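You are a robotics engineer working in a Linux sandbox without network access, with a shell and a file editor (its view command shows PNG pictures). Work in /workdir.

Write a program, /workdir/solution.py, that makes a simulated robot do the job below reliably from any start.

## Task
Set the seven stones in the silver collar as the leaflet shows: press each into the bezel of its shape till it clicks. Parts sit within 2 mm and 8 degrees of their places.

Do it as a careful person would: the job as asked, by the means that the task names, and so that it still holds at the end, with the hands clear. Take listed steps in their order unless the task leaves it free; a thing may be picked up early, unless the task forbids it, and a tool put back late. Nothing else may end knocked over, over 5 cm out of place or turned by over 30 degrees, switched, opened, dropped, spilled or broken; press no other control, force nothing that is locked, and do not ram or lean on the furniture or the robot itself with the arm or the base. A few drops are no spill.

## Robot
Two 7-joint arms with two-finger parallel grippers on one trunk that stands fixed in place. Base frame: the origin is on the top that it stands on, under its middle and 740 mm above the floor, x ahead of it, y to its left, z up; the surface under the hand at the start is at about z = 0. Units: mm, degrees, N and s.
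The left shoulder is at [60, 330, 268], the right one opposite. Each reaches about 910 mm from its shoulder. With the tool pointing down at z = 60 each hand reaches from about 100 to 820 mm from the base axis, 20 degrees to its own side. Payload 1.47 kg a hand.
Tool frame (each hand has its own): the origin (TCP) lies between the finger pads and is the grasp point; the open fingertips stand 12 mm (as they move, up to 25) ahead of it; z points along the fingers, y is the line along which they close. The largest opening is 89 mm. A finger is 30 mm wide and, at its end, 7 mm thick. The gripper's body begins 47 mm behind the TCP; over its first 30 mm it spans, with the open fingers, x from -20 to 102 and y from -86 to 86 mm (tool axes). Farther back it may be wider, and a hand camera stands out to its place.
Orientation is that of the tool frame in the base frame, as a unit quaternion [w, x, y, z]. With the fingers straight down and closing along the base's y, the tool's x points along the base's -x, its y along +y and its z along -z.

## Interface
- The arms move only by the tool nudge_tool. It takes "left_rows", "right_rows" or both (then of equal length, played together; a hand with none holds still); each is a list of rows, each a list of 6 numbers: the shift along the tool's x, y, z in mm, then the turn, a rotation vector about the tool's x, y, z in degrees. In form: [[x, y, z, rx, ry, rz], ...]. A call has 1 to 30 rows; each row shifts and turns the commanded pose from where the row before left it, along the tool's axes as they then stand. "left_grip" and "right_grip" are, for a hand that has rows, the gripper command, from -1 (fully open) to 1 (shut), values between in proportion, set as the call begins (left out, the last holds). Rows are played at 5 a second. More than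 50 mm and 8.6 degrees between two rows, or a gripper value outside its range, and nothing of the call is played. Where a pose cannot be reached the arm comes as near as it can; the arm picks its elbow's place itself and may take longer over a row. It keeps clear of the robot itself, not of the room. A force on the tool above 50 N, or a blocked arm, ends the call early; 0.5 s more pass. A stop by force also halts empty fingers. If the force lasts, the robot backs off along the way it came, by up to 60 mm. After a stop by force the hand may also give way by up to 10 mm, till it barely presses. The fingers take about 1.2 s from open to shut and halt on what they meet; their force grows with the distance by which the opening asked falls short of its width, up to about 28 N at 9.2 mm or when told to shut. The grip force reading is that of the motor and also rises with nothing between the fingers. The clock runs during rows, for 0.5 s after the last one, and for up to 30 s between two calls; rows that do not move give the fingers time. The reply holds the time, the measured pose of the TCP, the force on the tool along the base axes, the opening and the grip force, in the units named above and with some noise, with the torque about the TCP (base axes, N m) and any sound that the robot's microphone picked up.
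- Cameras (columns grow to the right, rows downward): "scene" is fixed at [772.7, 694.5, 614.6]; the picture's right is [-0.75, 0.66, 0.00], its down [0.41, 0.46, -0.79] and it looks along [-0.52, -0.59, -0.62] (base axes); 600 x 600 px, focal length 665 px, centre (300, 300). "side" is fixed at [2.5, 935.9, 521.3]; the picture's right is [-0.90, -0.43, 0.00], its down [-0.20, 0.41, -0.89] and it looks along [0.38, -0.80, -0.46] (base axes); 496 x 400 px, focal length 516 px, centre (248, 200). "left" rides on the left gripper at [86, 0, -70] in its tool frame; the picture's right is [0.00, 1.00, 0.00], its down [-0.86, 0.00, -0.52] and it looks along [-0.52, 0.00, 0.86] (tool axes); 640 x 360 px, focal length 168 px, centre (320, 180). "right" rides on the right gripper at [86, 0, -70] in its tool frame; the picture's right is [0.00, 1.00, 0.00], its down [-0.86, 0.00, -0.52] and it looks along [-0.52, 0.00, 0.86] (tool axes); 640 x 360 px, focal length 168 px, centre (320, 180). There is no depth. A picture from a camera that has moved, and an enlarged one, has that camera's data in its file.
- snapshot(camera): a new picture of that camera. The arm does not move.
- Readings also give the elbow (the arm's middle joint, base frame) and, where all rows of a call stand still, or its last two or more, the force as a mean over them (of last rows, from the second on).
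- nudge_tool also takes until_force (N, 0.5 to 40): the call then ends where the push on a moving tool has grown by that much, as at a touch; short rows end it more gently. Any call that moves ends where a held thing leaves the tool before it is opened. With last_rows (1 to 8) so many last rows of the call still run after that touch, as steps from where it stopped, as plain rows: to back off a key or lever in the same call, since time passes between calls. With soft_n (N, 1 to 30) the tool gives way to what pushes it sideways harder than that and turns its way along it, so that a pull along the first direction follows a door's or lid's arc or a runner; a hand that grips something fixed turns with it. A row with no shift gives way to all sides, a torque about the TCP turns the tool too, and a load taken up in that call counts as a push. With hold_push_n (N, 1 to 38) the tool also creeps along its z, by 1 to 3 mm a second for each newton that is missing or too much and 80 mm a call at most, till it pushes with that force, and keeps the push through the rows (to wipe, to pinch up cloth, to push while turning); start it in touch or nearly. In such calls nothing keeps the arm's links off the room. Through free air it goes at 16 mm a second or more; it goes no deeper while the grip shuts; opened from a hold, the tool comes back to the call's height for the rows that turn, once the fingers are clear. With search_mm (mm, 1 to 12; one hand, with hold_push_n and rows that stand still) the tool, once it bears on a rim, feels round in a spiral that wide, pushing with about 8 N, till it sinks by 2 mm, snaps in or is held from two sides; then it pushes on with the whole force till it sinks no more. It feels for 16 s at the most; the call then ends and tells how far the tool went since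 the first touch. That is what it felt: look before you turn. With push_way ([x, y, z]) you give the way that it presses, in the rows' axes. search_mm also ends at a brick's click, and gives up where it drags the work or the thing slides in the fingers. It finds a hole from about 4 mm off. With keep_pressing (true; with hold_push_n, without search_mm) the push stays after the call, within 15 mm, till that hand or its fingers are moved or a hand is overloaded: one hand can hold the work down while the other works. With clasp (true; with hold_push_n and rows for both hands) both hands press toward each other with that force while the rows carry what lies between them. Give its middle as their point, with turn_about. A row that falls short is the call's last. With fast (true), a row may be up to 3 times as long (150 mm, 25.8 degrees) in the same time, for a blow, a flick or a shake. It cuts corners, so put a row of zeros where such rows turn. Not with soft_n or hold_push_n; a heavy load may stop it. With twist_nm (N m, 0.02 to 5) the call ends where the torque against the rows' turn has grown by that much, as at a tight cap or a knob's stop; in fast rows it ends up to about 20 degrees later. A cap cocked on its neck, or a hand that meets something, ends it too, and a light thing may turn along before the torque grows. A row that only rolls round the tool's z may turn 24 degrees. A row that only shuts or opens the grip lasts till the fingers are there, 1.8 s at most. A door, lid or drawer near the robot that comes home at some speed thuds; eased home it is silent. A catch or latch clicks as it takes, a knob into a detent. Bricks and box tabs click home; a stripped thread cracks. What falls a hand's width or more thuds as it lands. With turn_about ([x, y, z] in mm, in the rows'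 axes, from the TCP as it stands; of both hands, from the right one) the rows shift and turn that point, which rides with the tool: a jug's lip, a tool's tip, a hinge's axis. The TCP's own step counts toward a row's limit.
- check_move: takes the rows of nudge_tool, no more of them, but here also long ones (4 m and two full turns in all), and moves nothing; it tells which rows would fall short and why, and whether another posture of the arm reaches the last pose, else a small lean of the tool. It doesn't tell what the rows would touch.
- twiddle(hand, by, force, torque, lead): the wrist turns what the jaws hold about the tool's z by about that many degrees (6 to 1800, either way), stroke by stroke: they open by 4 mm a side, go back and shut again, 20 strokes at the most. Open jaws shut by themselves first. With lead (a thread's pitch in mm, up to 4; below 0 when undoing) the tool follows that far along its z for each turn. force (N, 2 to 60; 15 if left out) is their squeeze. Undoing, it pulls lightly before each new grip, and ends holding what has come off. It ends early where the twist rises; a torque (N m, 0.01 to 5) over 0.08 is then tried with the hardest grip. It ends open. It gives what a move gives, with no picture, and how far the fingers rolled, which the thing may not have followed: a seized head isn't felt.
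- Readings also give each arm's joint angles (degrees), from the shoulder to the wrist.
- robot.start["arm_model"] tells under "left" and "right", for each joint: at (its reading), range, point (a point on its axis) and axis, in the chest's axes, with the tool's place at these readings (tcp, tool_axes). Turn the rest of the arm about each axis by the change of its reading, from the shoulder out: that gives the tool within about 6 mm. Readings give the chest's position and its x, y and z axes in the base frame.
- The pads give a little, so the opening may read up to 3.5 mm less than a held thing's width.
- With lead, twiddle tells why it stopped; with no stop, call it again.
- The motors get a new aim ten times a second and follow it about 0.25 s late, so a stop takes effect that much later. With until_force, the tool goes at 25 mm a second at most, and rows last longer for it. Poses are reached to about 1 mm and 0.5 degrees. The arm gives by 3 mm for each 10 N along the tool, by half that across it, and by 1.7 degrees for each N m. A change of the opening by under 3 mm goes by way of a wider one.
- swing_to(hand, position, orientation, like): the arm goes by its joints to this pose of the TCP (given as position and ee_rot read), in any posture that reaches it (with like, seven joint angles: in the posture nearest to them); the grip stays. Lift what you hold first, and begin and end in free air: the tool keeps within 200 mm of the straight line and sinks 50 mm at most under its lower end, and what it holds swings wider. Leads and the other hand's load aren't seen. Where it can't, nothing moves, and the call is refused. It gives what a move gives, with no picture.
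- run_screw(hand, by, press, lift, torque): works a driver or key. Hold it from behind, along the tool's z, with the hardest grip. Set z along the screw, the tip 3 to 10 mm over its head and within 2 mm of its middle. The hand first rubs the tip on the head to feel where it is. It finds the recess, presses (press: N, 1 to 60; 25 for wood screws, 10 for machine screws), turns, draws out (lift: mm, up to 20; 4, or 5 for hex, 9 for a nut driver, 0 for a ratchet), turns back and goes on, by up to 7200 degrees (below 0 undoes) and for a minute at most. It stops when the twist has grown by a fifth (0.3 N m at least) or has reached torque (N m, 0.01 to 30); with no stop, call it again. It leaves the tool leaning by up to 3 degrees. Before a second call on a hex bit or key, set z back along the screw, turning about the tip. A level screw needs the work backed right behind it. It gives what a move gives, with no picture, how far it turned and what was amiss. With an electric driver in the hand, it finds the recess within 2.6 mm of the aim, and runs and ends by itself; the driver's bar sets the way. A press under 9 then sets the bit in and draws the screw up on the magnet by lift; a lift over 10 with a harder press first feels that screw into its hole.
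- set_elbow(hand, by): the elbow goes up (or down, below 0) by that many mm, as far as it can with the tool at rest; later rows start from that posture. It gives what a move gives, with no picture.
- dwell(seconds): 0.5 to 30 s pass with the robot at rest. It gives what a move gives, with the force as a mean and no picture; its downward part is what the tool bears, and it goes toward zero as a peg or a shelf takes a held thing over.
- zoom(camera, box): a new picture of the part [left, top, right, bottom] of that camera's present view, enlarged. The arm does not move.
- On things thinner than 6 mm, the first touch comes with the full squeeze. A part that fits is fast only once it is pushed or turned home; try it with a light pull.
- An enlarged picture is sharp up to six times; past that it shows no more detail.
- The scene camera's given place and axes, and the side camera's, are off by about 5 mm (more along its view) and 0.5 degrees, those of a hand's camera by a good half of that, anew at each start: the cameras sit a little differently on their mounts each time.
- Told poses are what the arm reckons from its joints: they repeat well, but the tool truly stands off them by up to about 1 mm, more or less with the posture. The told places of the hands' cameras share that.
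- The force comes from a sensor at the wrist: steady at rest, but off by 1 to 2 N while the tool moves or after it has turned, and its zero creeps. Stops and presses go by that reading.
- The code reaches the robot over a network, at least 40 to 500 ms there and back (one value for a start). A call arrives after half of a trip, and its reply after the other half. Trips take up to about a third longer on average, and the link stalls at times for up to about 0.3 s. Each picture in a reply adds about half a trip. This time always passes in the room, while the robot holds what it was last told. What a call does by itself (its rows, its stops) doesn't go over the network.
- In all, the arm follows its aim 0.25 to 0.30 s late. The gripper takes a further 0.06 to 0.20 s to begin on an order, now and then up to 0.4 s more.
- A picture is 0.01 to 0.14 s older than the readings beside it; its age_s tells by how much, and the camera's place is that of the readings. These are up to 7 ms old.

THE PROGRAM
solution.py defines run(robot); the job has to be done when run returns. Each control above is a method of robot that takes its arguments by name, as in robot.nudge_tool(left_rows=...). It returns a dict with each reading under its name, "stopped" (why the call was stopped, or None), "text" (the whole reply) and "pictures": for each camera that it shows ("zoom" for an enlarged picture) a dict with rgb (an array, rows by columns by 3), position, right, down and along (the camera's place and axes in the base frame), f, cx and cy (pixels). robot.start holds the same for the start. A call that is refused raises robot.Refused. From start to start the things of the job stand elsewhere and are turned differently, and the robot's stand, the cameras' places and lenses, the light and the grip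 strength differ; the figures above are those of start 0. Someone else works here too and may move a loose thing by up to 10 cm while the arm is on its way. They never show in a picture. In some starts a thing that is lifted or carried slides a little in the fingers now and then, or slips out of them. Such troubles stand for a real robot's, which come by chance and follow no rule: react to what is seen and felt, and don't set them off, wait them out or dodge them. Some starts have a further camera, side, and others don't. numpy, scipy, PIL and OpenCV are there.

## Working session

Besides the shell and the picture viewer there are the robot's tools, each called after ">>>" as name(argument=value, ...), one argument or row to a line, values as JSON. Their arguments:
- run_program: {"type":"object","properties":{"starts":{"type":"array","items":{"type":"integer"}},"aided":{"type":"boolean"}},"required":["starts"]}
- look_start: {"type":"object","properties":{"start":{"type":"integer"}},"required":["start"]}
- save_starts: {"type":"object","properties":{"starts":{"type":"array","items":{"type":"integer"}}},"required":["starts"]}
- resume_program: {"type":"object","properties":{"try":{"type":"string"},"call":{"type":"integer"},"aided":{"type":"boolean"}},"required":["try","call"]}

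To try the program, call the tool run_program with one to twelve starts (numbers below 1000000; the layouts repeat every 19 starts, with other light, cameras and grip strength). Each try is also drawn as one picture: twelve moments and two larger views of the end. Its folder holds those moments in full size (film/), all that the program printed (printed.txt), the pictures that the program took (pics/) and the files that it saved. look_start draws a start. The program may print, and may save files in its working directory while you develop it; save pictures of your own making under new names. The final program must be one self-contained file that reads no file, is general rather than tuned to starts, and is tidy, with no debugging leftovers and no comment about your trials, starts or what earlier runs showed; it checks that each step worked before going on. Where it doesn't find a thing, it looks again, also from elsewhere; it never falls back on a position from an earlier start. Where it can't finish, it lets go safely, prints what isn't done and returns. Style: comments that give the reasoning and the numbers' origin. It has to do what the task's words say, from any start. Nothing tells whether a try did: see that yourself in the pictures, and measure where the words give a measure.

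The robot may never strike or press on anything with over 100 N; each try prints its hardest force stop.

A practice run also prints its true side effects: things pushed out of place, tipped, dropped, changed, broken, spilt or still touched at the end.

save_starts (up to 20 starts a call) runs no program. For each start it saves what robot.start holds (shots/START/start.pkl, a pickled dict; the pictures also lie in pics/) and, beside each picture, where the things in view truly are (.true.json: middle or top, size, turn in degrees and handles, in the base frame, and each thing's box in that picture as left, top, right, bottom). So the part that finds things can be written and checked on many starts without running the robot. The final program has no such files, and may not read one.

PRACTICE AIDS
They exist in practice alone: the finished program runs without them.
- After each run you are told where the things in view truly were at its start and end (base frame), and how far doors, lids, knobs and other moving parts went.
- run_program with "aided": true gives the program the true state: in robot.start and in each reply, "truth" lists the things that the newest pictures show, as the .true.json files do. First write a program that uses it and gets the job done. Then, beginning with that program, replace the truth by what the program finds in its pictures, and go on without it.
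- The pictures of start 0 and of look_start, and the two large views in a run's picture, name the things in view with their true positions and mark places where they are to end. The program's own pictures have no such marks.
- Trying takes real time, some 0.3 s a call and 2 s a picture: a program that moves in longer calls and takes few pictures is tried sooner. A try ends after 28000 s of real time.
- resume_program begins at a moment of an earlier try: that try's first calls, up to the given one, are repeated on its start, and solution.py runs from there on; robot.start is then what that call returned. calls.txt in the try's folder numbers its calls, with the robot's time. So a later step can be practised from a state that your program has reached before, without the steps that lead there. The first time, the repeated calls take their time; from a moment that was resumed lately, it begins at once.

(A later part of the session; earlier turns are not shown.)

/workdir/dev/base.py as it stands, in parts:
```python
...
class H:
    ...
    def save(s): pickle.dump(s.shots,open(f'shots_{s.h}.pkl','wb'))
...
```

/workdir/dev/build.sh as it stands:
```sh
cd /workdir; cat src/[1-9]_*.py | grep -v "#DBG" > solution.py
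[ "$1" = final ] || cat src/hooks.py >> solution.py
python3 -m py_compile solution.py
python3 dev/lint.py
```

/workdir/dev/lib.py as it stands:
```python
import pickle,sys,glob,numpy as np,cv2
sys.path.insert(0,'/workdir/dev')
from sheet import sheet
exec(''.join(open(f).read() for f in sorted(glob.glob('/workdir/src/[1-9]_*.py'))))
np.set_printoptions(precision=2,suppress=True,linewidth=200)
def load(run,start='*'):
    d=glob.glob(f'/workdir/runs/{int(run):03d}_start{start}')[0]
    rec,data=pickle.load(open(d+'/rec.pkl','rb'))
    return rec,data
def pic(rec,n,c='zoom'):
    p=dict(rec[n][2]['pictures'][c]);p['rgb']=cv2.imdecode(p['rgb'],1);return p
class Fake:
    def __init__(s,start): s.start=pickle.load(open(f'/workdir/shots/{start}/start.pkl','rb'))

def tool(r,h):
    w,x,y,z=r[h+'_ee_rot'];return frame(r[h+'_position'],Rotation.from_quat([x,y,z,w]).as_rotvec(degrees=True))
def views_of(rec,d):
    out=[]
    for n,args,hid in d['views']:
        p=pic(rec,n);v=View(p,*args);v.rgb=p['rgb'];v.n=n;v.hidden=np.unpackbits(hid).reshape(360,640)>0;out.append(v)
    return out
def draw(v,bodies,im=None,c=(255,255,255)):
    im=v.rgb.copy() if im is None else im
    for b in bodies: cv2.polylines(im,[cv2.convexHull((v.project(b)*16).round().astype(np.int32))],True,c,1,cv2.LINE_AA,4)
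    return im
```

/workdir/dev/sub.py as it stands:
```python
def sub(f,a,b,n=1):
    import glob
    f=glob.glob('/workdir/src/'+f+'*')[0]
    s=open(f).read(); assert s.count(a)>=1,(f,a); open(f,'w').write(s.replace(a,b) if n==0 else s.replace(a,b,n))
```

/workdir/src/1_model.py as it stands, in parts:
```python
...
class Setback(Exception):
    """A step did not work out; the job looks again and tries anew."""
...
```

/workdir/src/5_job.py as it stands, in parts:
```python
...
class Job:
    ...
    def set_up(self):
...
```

```bash
cd /workdir/dev; python3 - <<'EOF'
from sub import sub
sub('5', '''        self.site = None

''', '''        self.site = None
        self.vain_searches = 0      # since a stone was last found

''')
sub('5', '''            if views is None:
                site.stones.append''', '''            if views is None:
                self.vain_searches += 1
                site.stones.append''')
sub('5', '''            raise Setback(f"the {stone.kind} stone is not where it was expected")
''', '''            raise Setback(f"the {stone.kind} stone is not where it was expected")
        self.vain_searches = 0
''')
sub('5', '''            try:
                if rounds[len(self.site.filled)] % 12 == 0:     # something else may have been moved
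                    self.set_up()
''', '''            if self.vain_searches > 3:
                raise Setback(f"no loose {kind} stone is to be seen")
            try:
                if rounds[len(self.site.filled)] % 12 == 0 or self.vain_searches == 2:
                    self.set_up()       # the board or the leaflet may have been moved
''')
EOF
cd ..; bash dev/build.sh; cat dev/mc.py; echo ------; cat dev/mc2.py | head -70; nproc
```

```text
# offline scenes with a displaced / dropped stone
from lib import *
import json,time
from col import truth
def confirms(s,poses):
    for q in poses:
        P=place(q,hand_points(s._open))
        for y in (330,-330):
            d=P-[78.5,y,81]; d[:,2]=np.minimum(d[:,2],0)+np.maximum(d[:,2]-200,0)
            if norm(d,axis=1).min()<84: return False
    return True
Arm._open=0
Arm.confirms=confirms;Arm.straighten=lambda s:None
def trav(a,poses,opening=None):
    j=a.joints
    for p in poses:
        jj=a.posture(p,j);j=j if jj is None else jj
    a.reply=dict(a.reply);a.reply[a.side+'_position']=poses[-1][:3,3];a.reply[a.side+'_ee_rot']=np.roll(Rotation.from_matrix(poses[-1][:3,:3]).as_quat(),1);a.reply[a.side+'_joint angles']=j
Arm.travel=trav
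def home(a):
    a.travel(a.stretch([a.to_terms(a.pose),a.to_terms(a.aloft())]));a.reply[a.side+"_joint angles"]=a.posture(a.aloft(),a.easy_joints(a.to_terms(a.aloft())))
def scene(st):
    T=truth(st); T=list(T.values()) if isinstance(T,dict) else T
    R=Fake(st);job=Job(R);arms=job.arms
    for a in arms: a.berth=0 if st==17 and a.side=='right' else 25
    c=[t for t in T if 'collar' in t['name']][0];l=[t for t in T if 'leaflet' in t['name']][0]
    collar=level(*c['centre'][:2],24,c['yaw']+90)@frame((-61.5,0,0));leaf=level(*l['centre'][:2],0,l['yaw']+90)@frame((-96.5,0,0))
    site=job.site=Site(collar,leaf,[a.shoulder for a in arms])
    mats=[level(*t['centre'],t['yaw']) for t in T if 'mat' in t['name']]
    for m in mats: cv2.fillConvexPoly(site.mats,cv2.convexHull(np.stack(site.cells(place(m,lattice([-70,70],[-70,70],[0])))[::-1],1).astype(np.int32)),5.)
    P={}
    for t in T:
        k=t['name'].split()[0]
        if k in SYMMETRY:
            s=Stone(k,np.array(t['centre'],float));site.stones.append(s)
            turn=(0,0,0)
            if t['tilt'] and mats:
                m=min(mats,key=lambda m:norm(m[:3,3]-s.middle));loc=place(inv(m),s.middle);i=np.argmax(abs(loc[:2]));o=m[:3,i]*np.sign(loc[i]);turn=np.cross([0,0,1],o)*t['tilt']
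            p=frame(s.middle,turn)@level(0,0,0,0 if k=='round' else t['yaw']+(45 if k=='square' else 90))@frame((5 if k=='teardrop' else 0,0,-6.3))
            site.redraw(without=s);P[s]=raised(p,-site.height_over_ground(place(p,BODY[k])))
    return job,P
from scipy.spatial import cKDTree
def free(site,P,s,p):
    b=place(p,BODY[s.kind]); keep=site.stones; site.stones=[]; site.redraw(); site.stones=keep
    if site.headroom(b)<-.01 or site.leaflet_gap(b)<=0 or b[:,0].min()<-20: return False
    if any(norm(b[:,:2]-c,axis=1).min()<r for c,r in (((60,330),63),((60,-330),63),((0,0),45))): return False
    return all(((b[:,:2]@NORMALS.T).min(0)-(place(P[o],BODY[o.kind])[:,:2]@NORMALS.T).max(0)).max()>0 for o in site.stones if o is not s)
def settle(site,s,xy,R):
    keep=site.stones; site.stones=[]; site.redraw(); site.stones=keep
    p=frame((*xy,0))@R@frame((5*(s.kind=='teardrop'),0,-6.3)); b=place(p,BODY[s.kind])
    return raised(p,site.heights[site.cells(xy)]-b[:,2].min())
def sample(seed):
    rng=np.random.default_rng(seed); job,P=scene(seed%19); site=job.site
    order=sorted(P,key=lambda s:(list(SYMMETRY).index(s.kind),rng.random())); n=rng.integers(len(order))
    for s in order[:n]: site.stones.remove(s); site.filled.append(site.free_seats(s.kind)[0])
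    s=order[n]; mode='move' if seed//19%2 else 'drop'
    while True:
        if mode=='move':
            xy=s.middle[:2]+rng.uniform(40,100)*heading(rng.uniform(0,360)); R=level(0,0,0,bearing(P[s][:,0]))
            if site.on_board(np.r_[xy,0],0): continue
        else:
            t=rng.random(); xy=s.middle[:2]*(1-t)+t*place(site.collar,[40,0,0])[:2]+rng.normal(0,25,2)
            tilt=rng.choice([0,90,180],p=[.55,.2,.25]); R=level(0,0,0,rng.uniform(0,360))@frame(turn=(tilt,0,0))
            if tilt==90 and s.kind=='teardrop': R=R@level(0,0,0,31)
        p=settle(site,s,xy,R)
        if free(site,P,s,p): break
        if mode=='drop':      # comes to rest against what it met
            near=[q for q in (settle(site,s,xy+r*w,R) for r in (3,6,10,15) for w in NORMALS[::6]) if free(site,P,s,q)]
            if near: p=near[0]; break
    P[s]=p; s.middle=place(p,BODY[s.kind]).mean(0)
    if s.kind=='round': P[s]=p@level(0,0,0,bearing((inv(p)@site.board)[:,0]))
    return job,P,s,mode
def attempt(job,P,s):
    site=job.site; why=[]
    for s.tries in (1,2):
        a=job.arm_for(s)
        if why and a is job.arm: break
        job.arm=a; home(a)
        try: job.hover(s,job.hover(s))
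        except Setback: why.append('noview'); continue
        if plan_setting(s.kind,P[s],a,site): return 'set'
        if plan_tipping(s.kind,P[s],a,site): return 'tip'
        if plan_laying(s.kind,P[s],a,site): return 'lay'
        why.append('nogrip')
    return 'FAIL '+'/'.join(why)
def describe(job,P,s):
    site=job.site; m=s.middle; loc=place(inv(site.board),m)[:2]
    db=norm(np.maximum(np.maximum(BOARD.min(0)-loc,loc-BOARD.max(0)),0))
    return f"{s.kind} {m.round()} tilt {tilt_of(P[s]):.0f} board {db:.0f} leaf {site.leaflet_gap(m[None]):.0f} col {min(norm(m[:2]-a.shoulder) for a in job.arms):.0f} post {norm(m[:2]):.0f} nb {min([norm(o.middle-m) for o in site.stones if o is not s]+[999]):.0f}"
def one(seed):
    job,P,s,mode=sample(seed); t=time.time(); r=attempt(job,P,s)
    return f"{seed} {mode} {r} | {describe(job,P,s)} {time.time()-t:.0f}s"
if __name__=='__main__':
    from multiprocessing import Pool
    cv2.setNumThreads(1)
    with Pool() as pool:
        for r in pool.imap_unordered(one,range(int(sys.argv[1]),int(sys.argv[2]))): print(r,flush=True)
------
from mc import *
import mc
N=[0]
def cf(s,p): N[0]+=1; return all(s._site.clear_of_robot(place(q,hand_points(0))) for q in p)
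Arm.confirms=cf
def one(seed):
    job,P,s,mode=sample(seed); site=job.site; Arm._site=site; out=[f"{seed} {describe(job,P,s)}"]
    for n in range(6):
        r=attempt(job,P,s)
        if not r.startswith('FAIL'): out.append(r); break
        nb=site.neighbour_of(s); s.tries=1; a=job.arm=job.arm_for(s); site.redraw(without=s)
        if nb and not plan_pushing(s.kind,P[s],a,site,50):
            r=attempt(job,P,nb); out.append('nb '+r)
            if not r.startswith('FAIL'): site.stones.remove(nb); continue
        for s.tries,run in ((1,50),(2,50),(1,25),(2,25)):
            a=job.arm=job.arm_for(s); home(a); site.redraw(without=s); t=time.time(); N[0]=0
            pl=plan_pushing(s.kind,P[s],a,site,run)
            if pl: break
        else: out.append(f'NOPUSH {time.time()-t:.0f}s'); break
        d=(pl[1]-pl[0])[:3,3]; d*=1-4/norm(d); P[s]=frame(d)@P[s]; s.middle=s.middle+d
        out.append(f"push {d[:2].round()} roll {a.to_terms(pl[0])[3:].round()} {time.time()-t:.0f}s")
    return ' > '.join(out)
if __name__=='__main__':
    from multiprocessing import Pool
    cv2.setNumThreads(1)
    with Pool() as pool:
        for r in pool.imap(one,map(int,sys.argv[1:])): print(r,flush=True)
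2
```

```bash
cd /workdir; bash dev/build.sh final; cp solution.py dev/final_v4.py; cd dev; head -5 lib.py; (OMP_NUM_THREADS=1 OPENBLAS_NUM_THREADS=1 nohup sh -c 'python3 mc.py 2000 2570 > mcA.txt 2>&1; python3 mc2.py $(grep FAIL mcA.txt | cut -d" " -f1) > mcB.txt 2>&1' >/dev/null 2>&1 &) ; sleep 5; echo started
```

```text
import pickle,sys,glob,numpy as np,cv2
sys.path.insert(0,'/workdir/dev')
from sheet import sheet
exec(''.join(open(f).read() for f in sorted(glob.glob('/workdir/src/[1-9]_*.py'))))
np.set_printoptions(precision=2,suppress=True,linewidth=200)
started
```

>>> run_program(
  starts=[4011,4012,4013,4014,4015,4016,4017,4018,4030,4049,4068,4087],
)

```text
start 4011: the program ran to its end; ended at 765 s after 480 calls; force stops 0; side effects: none; picture: runs/050_start4011/film.png
truly, at the start (base frame, mm): teardrop stone middle [201.0, -63.0, 11.0], turned -12.0 degrees; oval stone middle [104.0, 192.0, 6.0], turned -17.0 degrees; oval stone middle [285.0, -149.0, 10.0], turned 52.0 degrees; square stone middle [153.0, 237.0, 6.0], turned -55.0 degrees; square stone middle [265.0, -96.0, 10.0], turned 33.0 degrees; round stone middle [157.0, 329.0, 6.0], turned 81.0 degrees; round stone middle [189.0, 169.0, 6.0], turned 112.0 degrees; leaflet middle [580.0, 189.0, 133.0], turned -90.0 degrees; silver collar middle [313.0, 120.0, 25.0], turned -90.0 degrees; beige stone mat middle [193.0, -120.0, 3.0], turned -58.0 degrees; beige stone mat middle [290.0, 355.0, 3.0], turned -90.0 degrees
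truly, at the end (base frame, mm): teardrop stone middle [246.0, 121.0, 31.0], turned -90.0 degrees; oval stone middle [259.0, 162.0, 31.0], turned 91.0 degrees; oval stone middle [260.0, 80.0, 31.0], turned 91.0 degrees; square stone middle [287.0, 188.0, 31.0], turned -89.0 degrees; square stone middle [287.0, 54.0, 31.0], turned 90.0 degrees; round stone middle [319.0, 45.0, 31.0], turned 35.0 degrees; round stone middle [319.0, 198.0, 31.0], turned -143.0 degrees; beige stone mat middle [290.0, 355.0, 3.0], turned -90.0 degrees
Trying again: the oval stone is no longer in the fingers.
Trying again: the oval stone is not where it was expected.
Trying again: the left hand finds no grip on the round stone.
Trying again: the left hand finds no grip on the round stone.
All seven stones are set.

start 4012: the program ran to its end; ended at 661 s after 534 calls; force stops 0; side effects: none; picture: runs/050_start4012/film.png
truly, at the start (base frame, mm): teardrop stone middle [485.0, -258.0, 6.0], turned 9.0 degrees; oval stone middle [331.0, 117.0, 9.0], turned -66.0 degrees; oval stone middle [225.0, -130.0, 6.0], turned 91.0 degrees; square stone middle [381.0, 316.0, 6.0], turned 53.0 degrees; square stone middle [196.0, -195.0, 6.0], turned 118.0 degrees; round stone middle [131.0, 133.0, 6.0], turned -39.0 degrees; round stone middle [215.0, 283.0, 6.0], turned 165.0 degrees; silver collar middle [363.0, -30.0, 25.0], turned -90.0 degrees; beige stone mat middle [340.0, -265.0, 3.0], turned -90.0 degrees; leaflet middle [610.0, 16.0, 133.0], turned -95.0 degrees; beige stone mat middle [338.0, 195.0, 3.0], turned -92.0 degrees
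truly, at the end (base frame, mm): teardrop stone middle [297.0, -30.0, 31.0], turned -89.0 degrees; oval stone middle [311.0, 11.0, 31.0], turned 89.0 degrees; oval stone middle [311.0, -71.0, 31.0], turned 90.0 degrees; square stone middle [339.0, 37.0, 31.0], turned -90.0 degrees; square stone middle [339.0, -97.0, 31.0], turned 180.0 degrees; round stone middle [371.0, 46.0, 31.0], turned -24.0 degrees; round stone middle [371.0, -106.0, 31.0], turned 135.0 degrees
Trying again: the square stone is no longer in the fingers.
Trying again: the square stone is no longer in the fingers.
Trying again: the square stone is no longer in the fingers.
Trying again: the square stone is not where it was expected.
All seven stones are set.

start 4013: the program ran to its end; ended at 554 s after 413 calls; force stops 0; side effects: none; picture: runs/050_start4013/film.png
truly, at the start (base frame, mm): teardrop stone middle [129.0, -139.0, 6.0], turned -151.0 degrees; oval stone middle [149.0, -76.0, 6.0], turned -108.0 degrees; oval stone middle [229.0, -102.0, 6.0], turned -157.0 degrees; square stone middle [372.0, 130.0, 6.0], turned 34.0 degrees; square stone middle [481.0, -319.0, 6.0], turned -151.0 degrees; round stone middle [427.0, 175.0, 6.0], turned 128.0 degrees; round stone middle [219.0, 291.0, 11.0], turned -91.0 degrees; silver collar middle [363.0, -30.0, 25.0], turned -90.0 degrees; beige stone mat middle [340.0, -265.0, 3.0], turned -90.0 degrees; leaflet middle [629.0, -44.0, 133.0], turned -89.0 degrees; beige stone mat middle [260.0, 244.0, 3.0], turned -98.0 degrees
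truly, at the end (base frame, mm): teardrop stone middle [297.0, -28.0, 31.0], turned -92.0 degrees; oval stone middle [312.0, 12.0, 31.0], turned -90.0 degrees; oval stone middle [310.0, -69.0, 31.0], turned -91.0 degrees; square stone middle [340.0, 38.0, 31.0], turned 89.0 degrees; square stone middle [337.0, -96.0, 31.0], turned -91.0 degrees; round stone middle [372.0, 46.0, 31.0], turned 157.0 degrees; round stone middle [369.0, -106.0, 31.0], turned -123.0 degrees
Trying again: the oval stone is no longer in the fingers.
Trying again: the square stone is no longer in the fingers.
Trying again: the square stone is not where it was expected.
All seven stones are set.

start 4014: the program ran to its end; ended at 481 s after 380 calls; force stops 0; side effects: none; picture: runs/050_start4014/film.png
truly, at the start (base frame, mm): teardrop stone middle [166.0, -27.0, 6.0], turned -24.0 degrees; oval stone middle [490.0, 323.0, 11.0], turned 104.0 degrees; oval stone middle [461.0, -137.0, 6.0], turned -130.0 degrees; square stone middle [150.0, 217.0, 6.0], turned 100.0 degrees; square stone middle [337.0, -127.0, 11.0], turned -33.0 degrees; round stone middle [372.0, 447.0, 6.0], turned -143.0 degrees; round stone middle [361.0, 315.0, 9.0], turned 130.0 degrees; beige stone mat middle [336.0, -173.0, 3.0], turned -87.0 degrees; silver collar middle [363.0, 70.0, 25.0], turned -90.0 degrees; leaflet middle [630.0, -36.0, 133.0], turned -89.0 degrees; beige stone mat middle [446.0, 310.0, 3.0], turned -119.0 degrees
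truly, at the end (base frame, mm): teardrop stone middle [297.0, 71.0, 31.0], turned -90.0 degrees; oval stone middle [311.0, 112.0, 31.0], turned 90.0 degrees; oval stone middle [311.0, 30.0, 31.0], turned -86.0 degrees; square stone middle [339.0, 138.0, 31.0], turned 90.0 degrees; square stone middle [338.0, 4.0, 31.0], turned -1.0 degrees; round stone middle [371.0, 147.0, 31.0], turned 127.0 degrees; round stone middle [370.0, -6.0, 31.0], turned 114.0 degrees
All seven stones are set.

start 4015: the program ran to its end; ended at 524 s after 359 calls; force stops 0; side effects: none; picture: runs/050_start4015/film.png
truly, at the start (base frame, mm): teardrop stone middle [316.0, -231.0, 11.0], turned 132.0 degrees; oval stone middle [169.0, 54.0, 6.0], turned 155.0 degrees; oval stone middle [139.0, -146.0, 6.0], turned -40.0 degrees; square stone middle [453.0, 218.0, 6.0], turned -53.0 degrees; square stone middle [412.0, -350.0, 6.0], turned 17.0 degrees; round stone middle [202.0, 133.0, 6.0], turned 13.0 degrees; round stone middle [446.0, 271.0, 6.0], turned 93.0 degrees; beige stone mat middle [359.0, -206.0, 3.0], turned -93.0 degrees; silver collar middle [363.0, 20.0, 25.0], turned -90.0 degrees; leaflet middle [612.0, 54.0, 133.0], turned -84.0 degrees; beige stone mat middle [340.0, 255.0, 3.0], turned -90.0 degrees
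truly, at the end (base frame, mm): teardrop stone middle [297.0, 21.0, 31.0], turned -90.0 degrees; oval stone middle [312.0, 62.0, 31.0], turned -91.0 degrees; oval stone middle [310.0, -20.0, 31.0], turned -92.0 degrees; square stone middle [340.0, 88.0, 31.0], turned -2.0 degrees; square stone middle [337.0, -46.0, 31.0], turned 89.0 degrees; round stone middle [369.0, -56.0, 31.0], turned 28.0 degrees; round stone middle [372.0, 96.0, 31.0], turned 18.0 degrees
All seven stones are set.

start 4016: the program ran to its end; ended at 567 s after 408 calls; force stops 0; side effects: none; picture: runs/050_start4016/film.png
truly, at the start (base frame, mm): teardrop stone middle [491.0, -360.0, 6.0], turned 42.0 degrees; oval stone middle [385.0, 205.0, 6.0], turned -149.0 degrees; oval stone middle [171.0, -229.0, 6.0], turned 18.0 degrees; square stone middle [157.0, 236.0, 10.0], turned 169.0 degrees; square stone middle [159.0, -45.0, 6.0], turned 161.0 degrees; round stone middle [218.0, 30.0, 6.0], turned -72.0 degrees; round stone middle [428.0, 278.0, 6.0], turned 30.0 degrees; silver collar middle [363.0, -30.0, 25.0], turned -90.0 degrees; beige stone mat middle [340.0, -265.0, 3.0], turned -90.0 degrees; beige stone mat middle [236.0, 188.0, 3.0], turned -86.0 degrees; leaflet middle [597.0, -107.0, 133.0], turned -88.0 degrees
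truly, at the end (base frame, mm): teardrop stone middle [297.0, -30.0, 31.0], turned -90.0 degrees; oval stone middle [311.0, 11.0, 31.0], turned -89.0 degrees; oval stone middle [311.0, -70.0, 31.0], turned 91.0 degrees; square stone middle [339.0, 37.0, 31.0], turned 180.0 degrees; square stone middle [339.0, -97.0, 31.0], turned 90.0 degrees; round stone middle [371.0, 46.0, 31.0], turned 3.0 degrees; round stone middle [370.0, -106.0, 31.0], turned 1.0 degrees
Trying again: the oval stone is no longer in the fingers.
Trying again: the oval stone is not where it was expected.
Trying again: the oval stone is no longer in the fingers.
All seven stones are set.

start 4017: the program ran to its end; ended at 662 s after 432 calls; force stops 0; side effects: none; picture: runs/050_start4017/film.png
truly, at the start (base frame, mm): teardrop stone middle [254.0, 222.0, 6.0], turned 141.0 degrees; oval stone middle [335.0, 312.0, 11.0], turned -164.0 degrees; oval stone middle [456.0, -154.0, 6.0], turned 90.0 degrees; square stone middle [179.0, 163.0, 6.0], turned 74.0 degrees; square stone middle [381.0, -73.0, 6.0], turned 172.0 degrees; round stone middle [453.0, 310.0, 11.0], turned 137.0 degrees; round stone middle [437.0, 263.0, 11.0], turned 114.0 degrees; leaflet middle [592.0, -20.0, 133.0], turned -90.0 degrees; beige stone mat middle [383.0, 300.0, 3.0], turned -113.0 degrees; beige stone mat middle [340.0, -165.0, 3.0], turned -90.0 degrees; silver collar middle [363.0, 70.0, 25.0], turned -90.0 degrees; green stock tub middle [681.0, 470.0, 35.0], turned -90.0 degrees; pink stock tub middle [661.0, 538.0, 35.0], turned -90.0 degrees; white stock tub middle [667.0, 606.0, 35.0], turned -90.0 degrees
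truly, at the end (base frame, mm): teardrop stone middle [297.0, 70.0, 31.0], turned -90.0 degrees; oval stone middle [311.0, 111.0, 31.0], turned -89.0 degrees; oval stone middle [311.0, 29.0, 31.0], turned -91.0 degrees; square stone middle [339.0, 3.0, 31.0], turned 90.0 degrees; square stone middle [339.0, 137.0, 31.0], turned 90.0 degrees; round stone middle [371.0, 146.0, 31.0], turned 77.0 degrees; round stone middle [371.0, -6.0, 31.0], turned 85.0 degrees; beige stone mat middle [383.0, 300.0, 3.0], turned -113.0 degrees
All seven stones are set.

start 4018: the program ran to its end; ended at 475 s after 391 calls; force stops 0; side effects: none; picture: runs/050_start4018/film.png
truly, at the start (base frame, mm): teardrop stone middle [149.0, -181.0, 11.0], turned -20.0 degrees; oval stone middle [351.0, 301.0, 9.0], turned -84.0 degrees; oval stone middle [361.0, -335.0, 6.0], turned 147.0 degrees; square stone middle [359.0, 204.0, 11.0], turned -107.0 degrees; square stone middle [326.0, -201.0, 6.0], turned -89.0 degrees; round stone middle [151.0, 131.0, 6.0], turned 135.0 degrees; round stone middle [410.0, 188.0, 6.0], turned 47.0 degrees; leaflet middle [572.0, 5.0, 133.0], turned -91.0 degrees; silver collar middle [313.0, -30.0, 25.0], turned -90.0 degrees; beige stone mat middle [202.0, -244.0, 3.0], turned -96.0 degrees; beige stone mat middle [295.0, 222.0, 3.0], turned -90.0 degrees
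truly, at the end (base frame, mm): teardrop stone middle [247.0, -29.0, 31.0], turned -89.0 degrees; oval stone middle [261.0, 11.0, 31.0], turned -91.0 degrees; oval stone middle [261.0, -70.0, 31.0], turned 88.0 degrees; square stone middle [289.0, 37.0, 31.0], turned -91.0 degrees; square stone middle [288.0, -97.0, 31.0], turned -90.0 degrees; round stone middle [320.0, -106.0, 31.0], turned 150.0 degrees; round stone middle [321.0, 46.0, 31.0], turned 32.0 degrees
Trying again: the oval stone is no longer in the fingers.
All seven stones are set.

start 4030: the program ran to its end; ended at 580 s after 446 calls; force stops 0; side effects: none; picture: runs/050_start4030/film.png
truly, at the start (base frame, mm): teardrop stone middle [201.0, -63.0, 11.0], turned -12.0 degrees; oval stone middle [104.0, 192.0, 6.0], turned -17.0 degrees; oval stone middle [285.0, -149.0, 10.0], turned 52.0 degrees; square stone middle [153.0, 237.0, 6.0], turned -55.0 degrees; square stone middle [265.0, -96.0, 10.0], turned 33.0 degrees; round stone middle [157.0, 329.0, 6.0], turned 81.0 degrees; round stone middle [189.0, 169.0, 6.0], turned 112.0 degrees; leaflet middle [580.0, 189.0, 133.0], turned -90.0 degrees; silver collar middle [313.0, 120.0, 25.0], turned -90.0 degrees; beige stone mat middle [290.0, 355.0, 3.0], turned -90.0 degrees; beige stone mat middle [193.0, -120.0, 3.0], turned -58.0 degrees; green stock tub middle [631.0, 520.0, 35.0], turned -90.0 degrees
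truly, at the end (base frame, mm): teardrop stone middle [247.0, 121.0, 31.0], turned -89.0 degrees; oval stone middle [261.0, 162.0, 31.0], turned 91.0 degrees; oval stone middle [260.0, 80.0, 31.0], turned 91.0 degrees; square stone middle [289.0, 188.0, 31.0], turned -90.0 degrees; square stone middle [288.0, 54.0, 31.0], turned -1.0 degrees; round stone middle [320.0, 44.0, 31.0], turned 35.0 degrees; round stone middle [321.0, 197.0, 31.0], turned -143.0 degrees; beige stone mat middle [290.0, 355.0, 3.0], turned -90.0 degrees
Trying again: the left hand finds no grip on the round stone.
Trying again: the left hand finds no grip on the round stone.
All seven stones are set.

start 4049: the program ran to its end; ended at 563 s after 441 calls; force stops 0; side effects: none; picture: runs/050_start4049/film.png
truly, at the start (base frame, mm): teardrop stone middle [201.0, -63.0, 11.0], turned -12.0 degrees; oval stone middle [104.0, 192.0, 6.0], turned -17.0 degrees; oval stone middle [285.0, -149.0, 10.0], turned 52.0 degrees; square stone middle [153.0, 237.0, 6.0], turned -55.0 degrees; square stone middle [265.0, -96.0, 10.0], turned 33.0 degrees; round stone middle [157.0, 329.0, 6.0], turned 81.0 degrees; round stone middle [189.0, 169.0, 6.0], turned 112.0 degrees; leaflet middle [580.0, 189.0, 133.0], turned -90.0 degrees; silver collar middle [313.0, 120.0, 25.0], turned -90.0 degrees; beige stone mat middle [290.0, 355.0, 3.0], turned -90.0 degrees; beige stone mat middle [193.0, -120.0, 3.0], turned -58.0 degrees
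truly, at the end (base frame, mm): teardrop stone middle [247.0, 122.0, 31.0], turned -91.0 degrees; oval stone middle [261.0, 163.0, 31.0], turned 90.0 degrees; oval stone middle [260.0, 81.0, 31.0], turned 89.0 degrees; square stone middle [290.0, 188.0, 31.0], turned -91.0 degrees; square stone middle [287.0, 54.0, 31.0], turned 88.0 degrees; round stone middle [319.0, 45.0, 31.0], turned 35.0 degrees; round stone middle [322.0, 197.0, 31.0], turned 126.0 degrees; beige stone mat middle [290.0, 355.0, 3.0], turned -90.0 degrees
Trying again: the left hand finds no grip on the round stone.
Trying again: the left hand finds no grip on the round stone.
All seven stones are set.

start 4068: the program ran to its end; ended at 569 s after 448 calls; force stops 0; side effects: none; picture: runs/050_start4068/film.png
truly, at the start (base frame, mm): teardrop stone middle [201.0, -63.0, 11.0], turned -12.0 degrees; oval stone middle [104.0, 192.0, 6.0], turned -17.0 degrees; oval stone middle [285.0, -149.0, 10.0], turned 52.0 degrees; square stone middle [153.0, 237.0, 6.0], turned -55.0 degrees; square stone middle [265.0, -96.0, 10.0], turned 33.0 degrees; round stone middle [157.0, 329.0, 6.0], turned 81.0 degrees; round stone middle [189.0, 169.0, 6.0], turned 112.0 degrees; silver collar middle [313.0, 120.0, 25.0], turned -90.0 degrees; leaflet middle [580.0, 189.0, 133.0], turned -90.0 degrees; beige stone mat middle [193.0, -120.0, 3.0], turned -58.0 degrees; beige stone mat middle [290.0, 355.0, 3.0], turned -90.0 degrees
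truly, at the end (base frame, mm): teardrop stone middle [247.0, 120.0, 31.0], turned -91.0 degrees; oval stone middle [260.0, 161.0, 31.0], turned 91.0 degrees; oval stone middle [261.0, 79.0, 31.0], turned 91.0 degrees; square stone middle [288.0, 187.0, 31.0], turned -90.0 degrees; square stone middle [289.0, 53.0, 31.0], turned 91.0 degrees; round stone middle [321.0, 44.0, 31.0], turned 36.0 degrees; round stone middle [320.0, 197.0, 31.0], turned -97.0 degrees; beige stone mat middle [290.0, 355.0, 3.0], turned -90.0 degrees
Trying again: the left hand finds no grip on the round stone.
Trying again: the left hand finds no grip on the round stone.
All seven stones are set.

start 4087: the program ran to its end; ended at 713 s after 553 calls; force stops 0; side effects: none; picture: runs/050_start4087/film.png
truly, at the start (base frame, mm): teardrop stone middle [201.0, -63.0, 11.0], turned -12.0 degrees; oval stone middle [104.0, 192.0, 6.0], turned -17.0 degrees; oval stone middle [285.0, -149.0, 10.0], turned 52.0 degrees; square stone middle [153.0, 237.0, 6.0], turned -55.0 degrees; square stone middle [265.0, -96.0, 10.0], turned 33.0 degrees; round stone middle [157.0, 329.0, 6.0], turned 81.0 degrees; round stone middle [189.0, 169.0, 6.0], turned 112.0 degrees; silver collar middle [313.0, 120.0, 25.0], turned -90.0 degrees; leaflet middle [580.0, 189.0, 133.0], turned -90.0 degrees; beige stone mat middle [193.0, -120.0, 3.0], turned -58.0 degrees; beige stone mat middle [290.0, 355.0, 3.0], turned -90.0 degrees
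truly, at the end (base frame, mm): teardrop stone middle [247.0, 122.0, 31.0], turned -92.0 degrees; oval stone middle [261.0, 162.0, 31.0], turned 91.0 degrees; oval stone middle [260.0, 81.0, 31.0], turned 89.0 degrees; square stone middle [289.0, 188.0, 31.0], turned -90.0 degrees; square stone middle [288.0, 54.0, 31.0], turned -1.0 degrees; round stone middle [321.0, 197.0, 31.0], turned 74.0 degrees; round stone middle [319.0, 44.0, 31.0], turned 172.0 degrees; beige stone mat middle [290.0, 355.0, 3.0], turned -90.0 degrees
Trying again: the oval stone is no longer in the fingers.
Trying again: the left hand finds no grip on the round stone.
Trying again: the left hand finds no grip on the round stone.
Trying again: the round stone no longer lies as it was measured.
Trying again: the round stone is not where it was expected.
Trying again: the left hand finds no grip on the round stone.
Trying again: the left hand finds no grip on the round stone.
Trying again: the left hand finds no grip on the round stone.
All seven stones are set.
```

```bash
cd /workdir; python3 - <<'EOF'
import glob
from PIL import Image, ImageDraw
ds=sorted(glob.glob('runs/050_*')); im=Image.new('RGB',(1440,1080))
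for i,d in enumerate(ds):
    f=max(glob.glob(d+'/pics/*_zoom.png'),key=lambda f:int(f.split('/')[-1].split('_')[0]))
    c=Image.open(f).resize((480,270)); ImageDraw.Draw(c).text((3,3),d[-4:],fill='yellow'); im.paste(c,(480*(i%3),270*(i//3)))
im.save('/tmp/a.png')
EOF
cd dev; wc -l mcA.txt mcB.txt; awk '{print $2,$3}' mcA.txt | sort | uniq -c; cat mcB.txt | cut -c1-230
```

```text
  570 mcA.txt
    5 mcB.txt
  575 total
      2 drop FAIL
    131 drop lay
    122 drop set
     30 drop tip
      3 move FAIL
    113 move lay
    169 move set
2005 oval [139. 376.   9.] tilt 0 board 207 leaf 387 col 92 post 401 nb 173 > lay
2024 oval [248. 259.  15.] tilt 90 board 58 leaf 273 col 201 post 359 nb 26 > push [-32.  38.] roll [-29. -18.  10.] 5s > lay
2148 round [375. 214.   9.] tilt 0 board 113 leaf 13 col 336 post 432 nb 142 > lay
2353 round [153. 314.   9.] tilt 0 board 149 leaf 381 col 95 post 349 nb 202 > lay
2472 oval [178. 154.  10.] tilt 90 board 21 leaf 305 col 212 post 236 nb 19 > nb FAIL nogrip/nogrip > NOPUSH 2s
```

View /tmp/a.png

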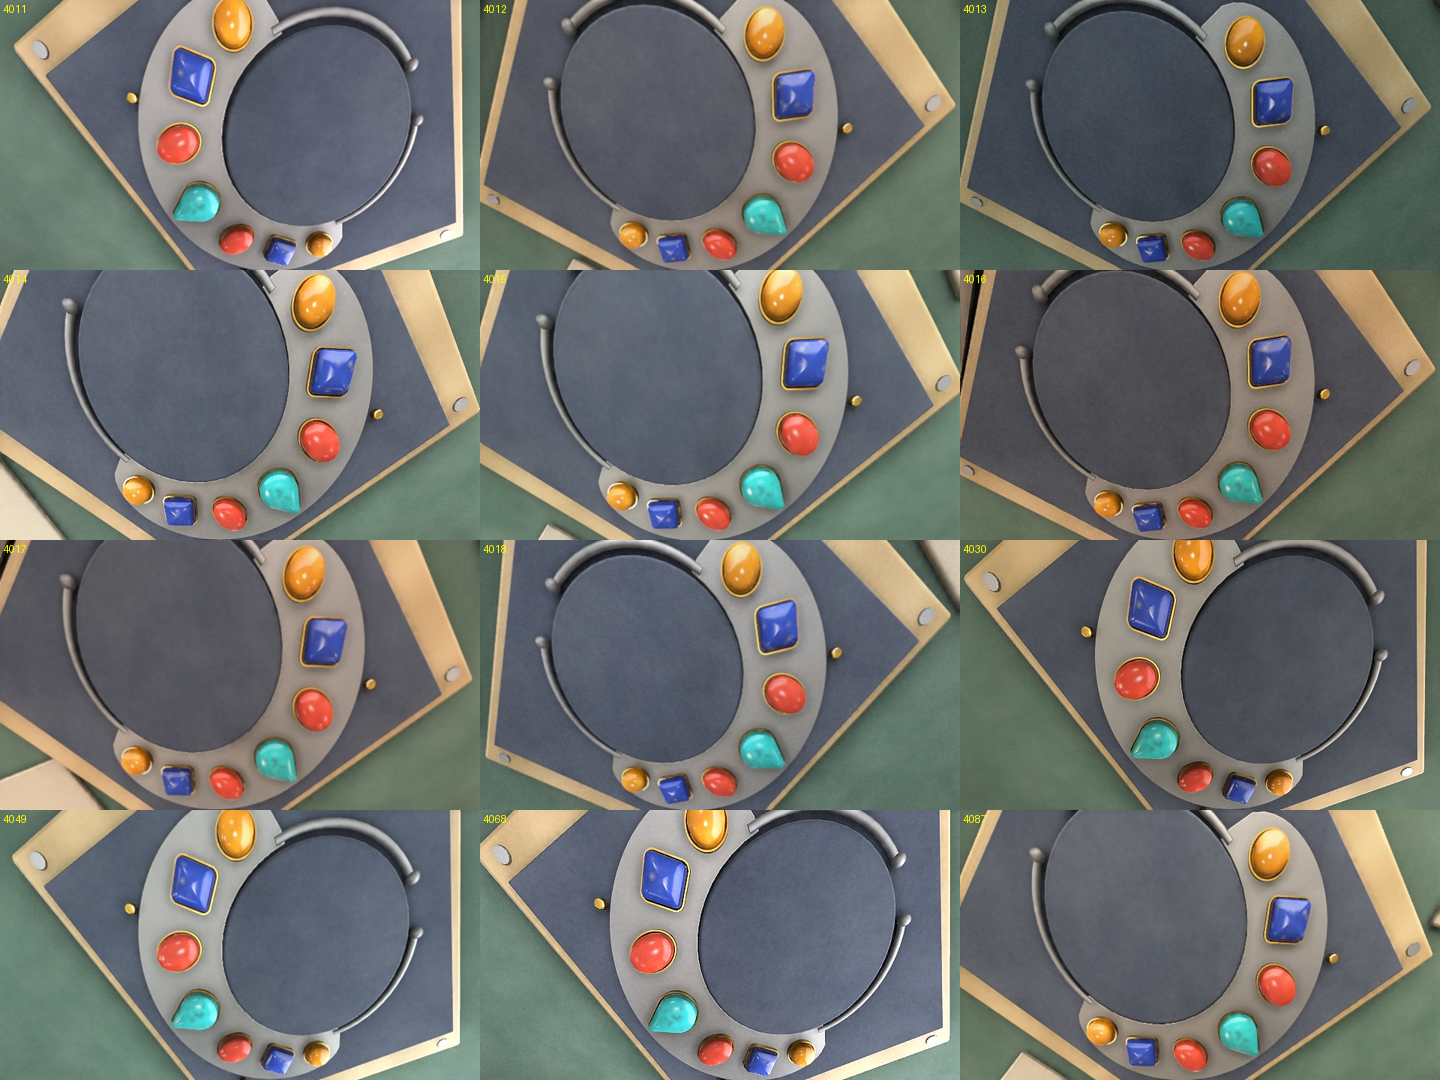

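```bash
cd /workdir; bash dev/build.sh final; echo 'STONE_TINT["oval"] = lambda red, blue: red > 99' >> solution.py
```

```text
(no output)
```

>>> run_program(
  starts=[3003],
  aided=true,
)

```text
start 3003: the program ran to its end; ended at 517 s after 405 calls; force stops 0; side effects: none; picture: runs/051_start3003/film.png
truly, at the start (base frame, mm): teardrop stone middle [237.0, -420.0, 6.0], turned -162.0 degrees; oval stone middle [343.0, 257.0, 6.0], turned -119.0 degrees; oval stone middle [403.0, -244.0, 6.0], turned 134.0 degrees; square stone middle [115.0, 240.0, 6.0], turned 159.0 degrees; square stone middle [56.0, -173.0, 6.0], turned 52.0 degrees; round stone middle [233.0, 219.0, 11.0], turned -56.0 degrees; round stone middle [315.0, 176.0, 9.0], turned 34.0 degrees; leaflet middle [494.0, 77.0, 133.0], turned -85.0 degrees; silver collar middle [263.0, -30.0, 25.0], turned -90.0 degrees; beige stone mat middle [240.0, -265.0, 3.0], turned -90.0 degrees; beige stone mat middle [240.0, 205.0, 3.0], turned -90.0 degrees
truly, at the end (base frame, mm): teardrop stone middle [196.0, -30.0, 31.0], turned -89.0 degrees; oval stone middle [343.0, 257.0, 6.0], turned -119.0 degrees; oval stone middle [403.0, -244.0, 6.0], turned 134.0 degrees; square stone middle [115.0, 240.0, 6.0], turned 159.0 degrees; square stone middle [56.0, -173.0, 6.0], turned 52.0 degrees; round stone middle [233.0, 219.0, 11.0], turned -56.0 degrees; round stone middle [315.0, 176.0, 9.0], turned 34.0 degrees
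Trying again: the oval stone is not where it was expected.
Trying again: the oval stone is not where it was expected.
Trying again: the oval stone is not where it was expected.
Trying again: the oval stone is not where it was expected.
Not done: no loose oval stone is to be seen. Not set: oval, oval, square, square, round, round.
```

```bash
cd /workdir; bash dev/build.sh final; cmp solution.py dev/final_v4.py && echo same
```

```text
same
```

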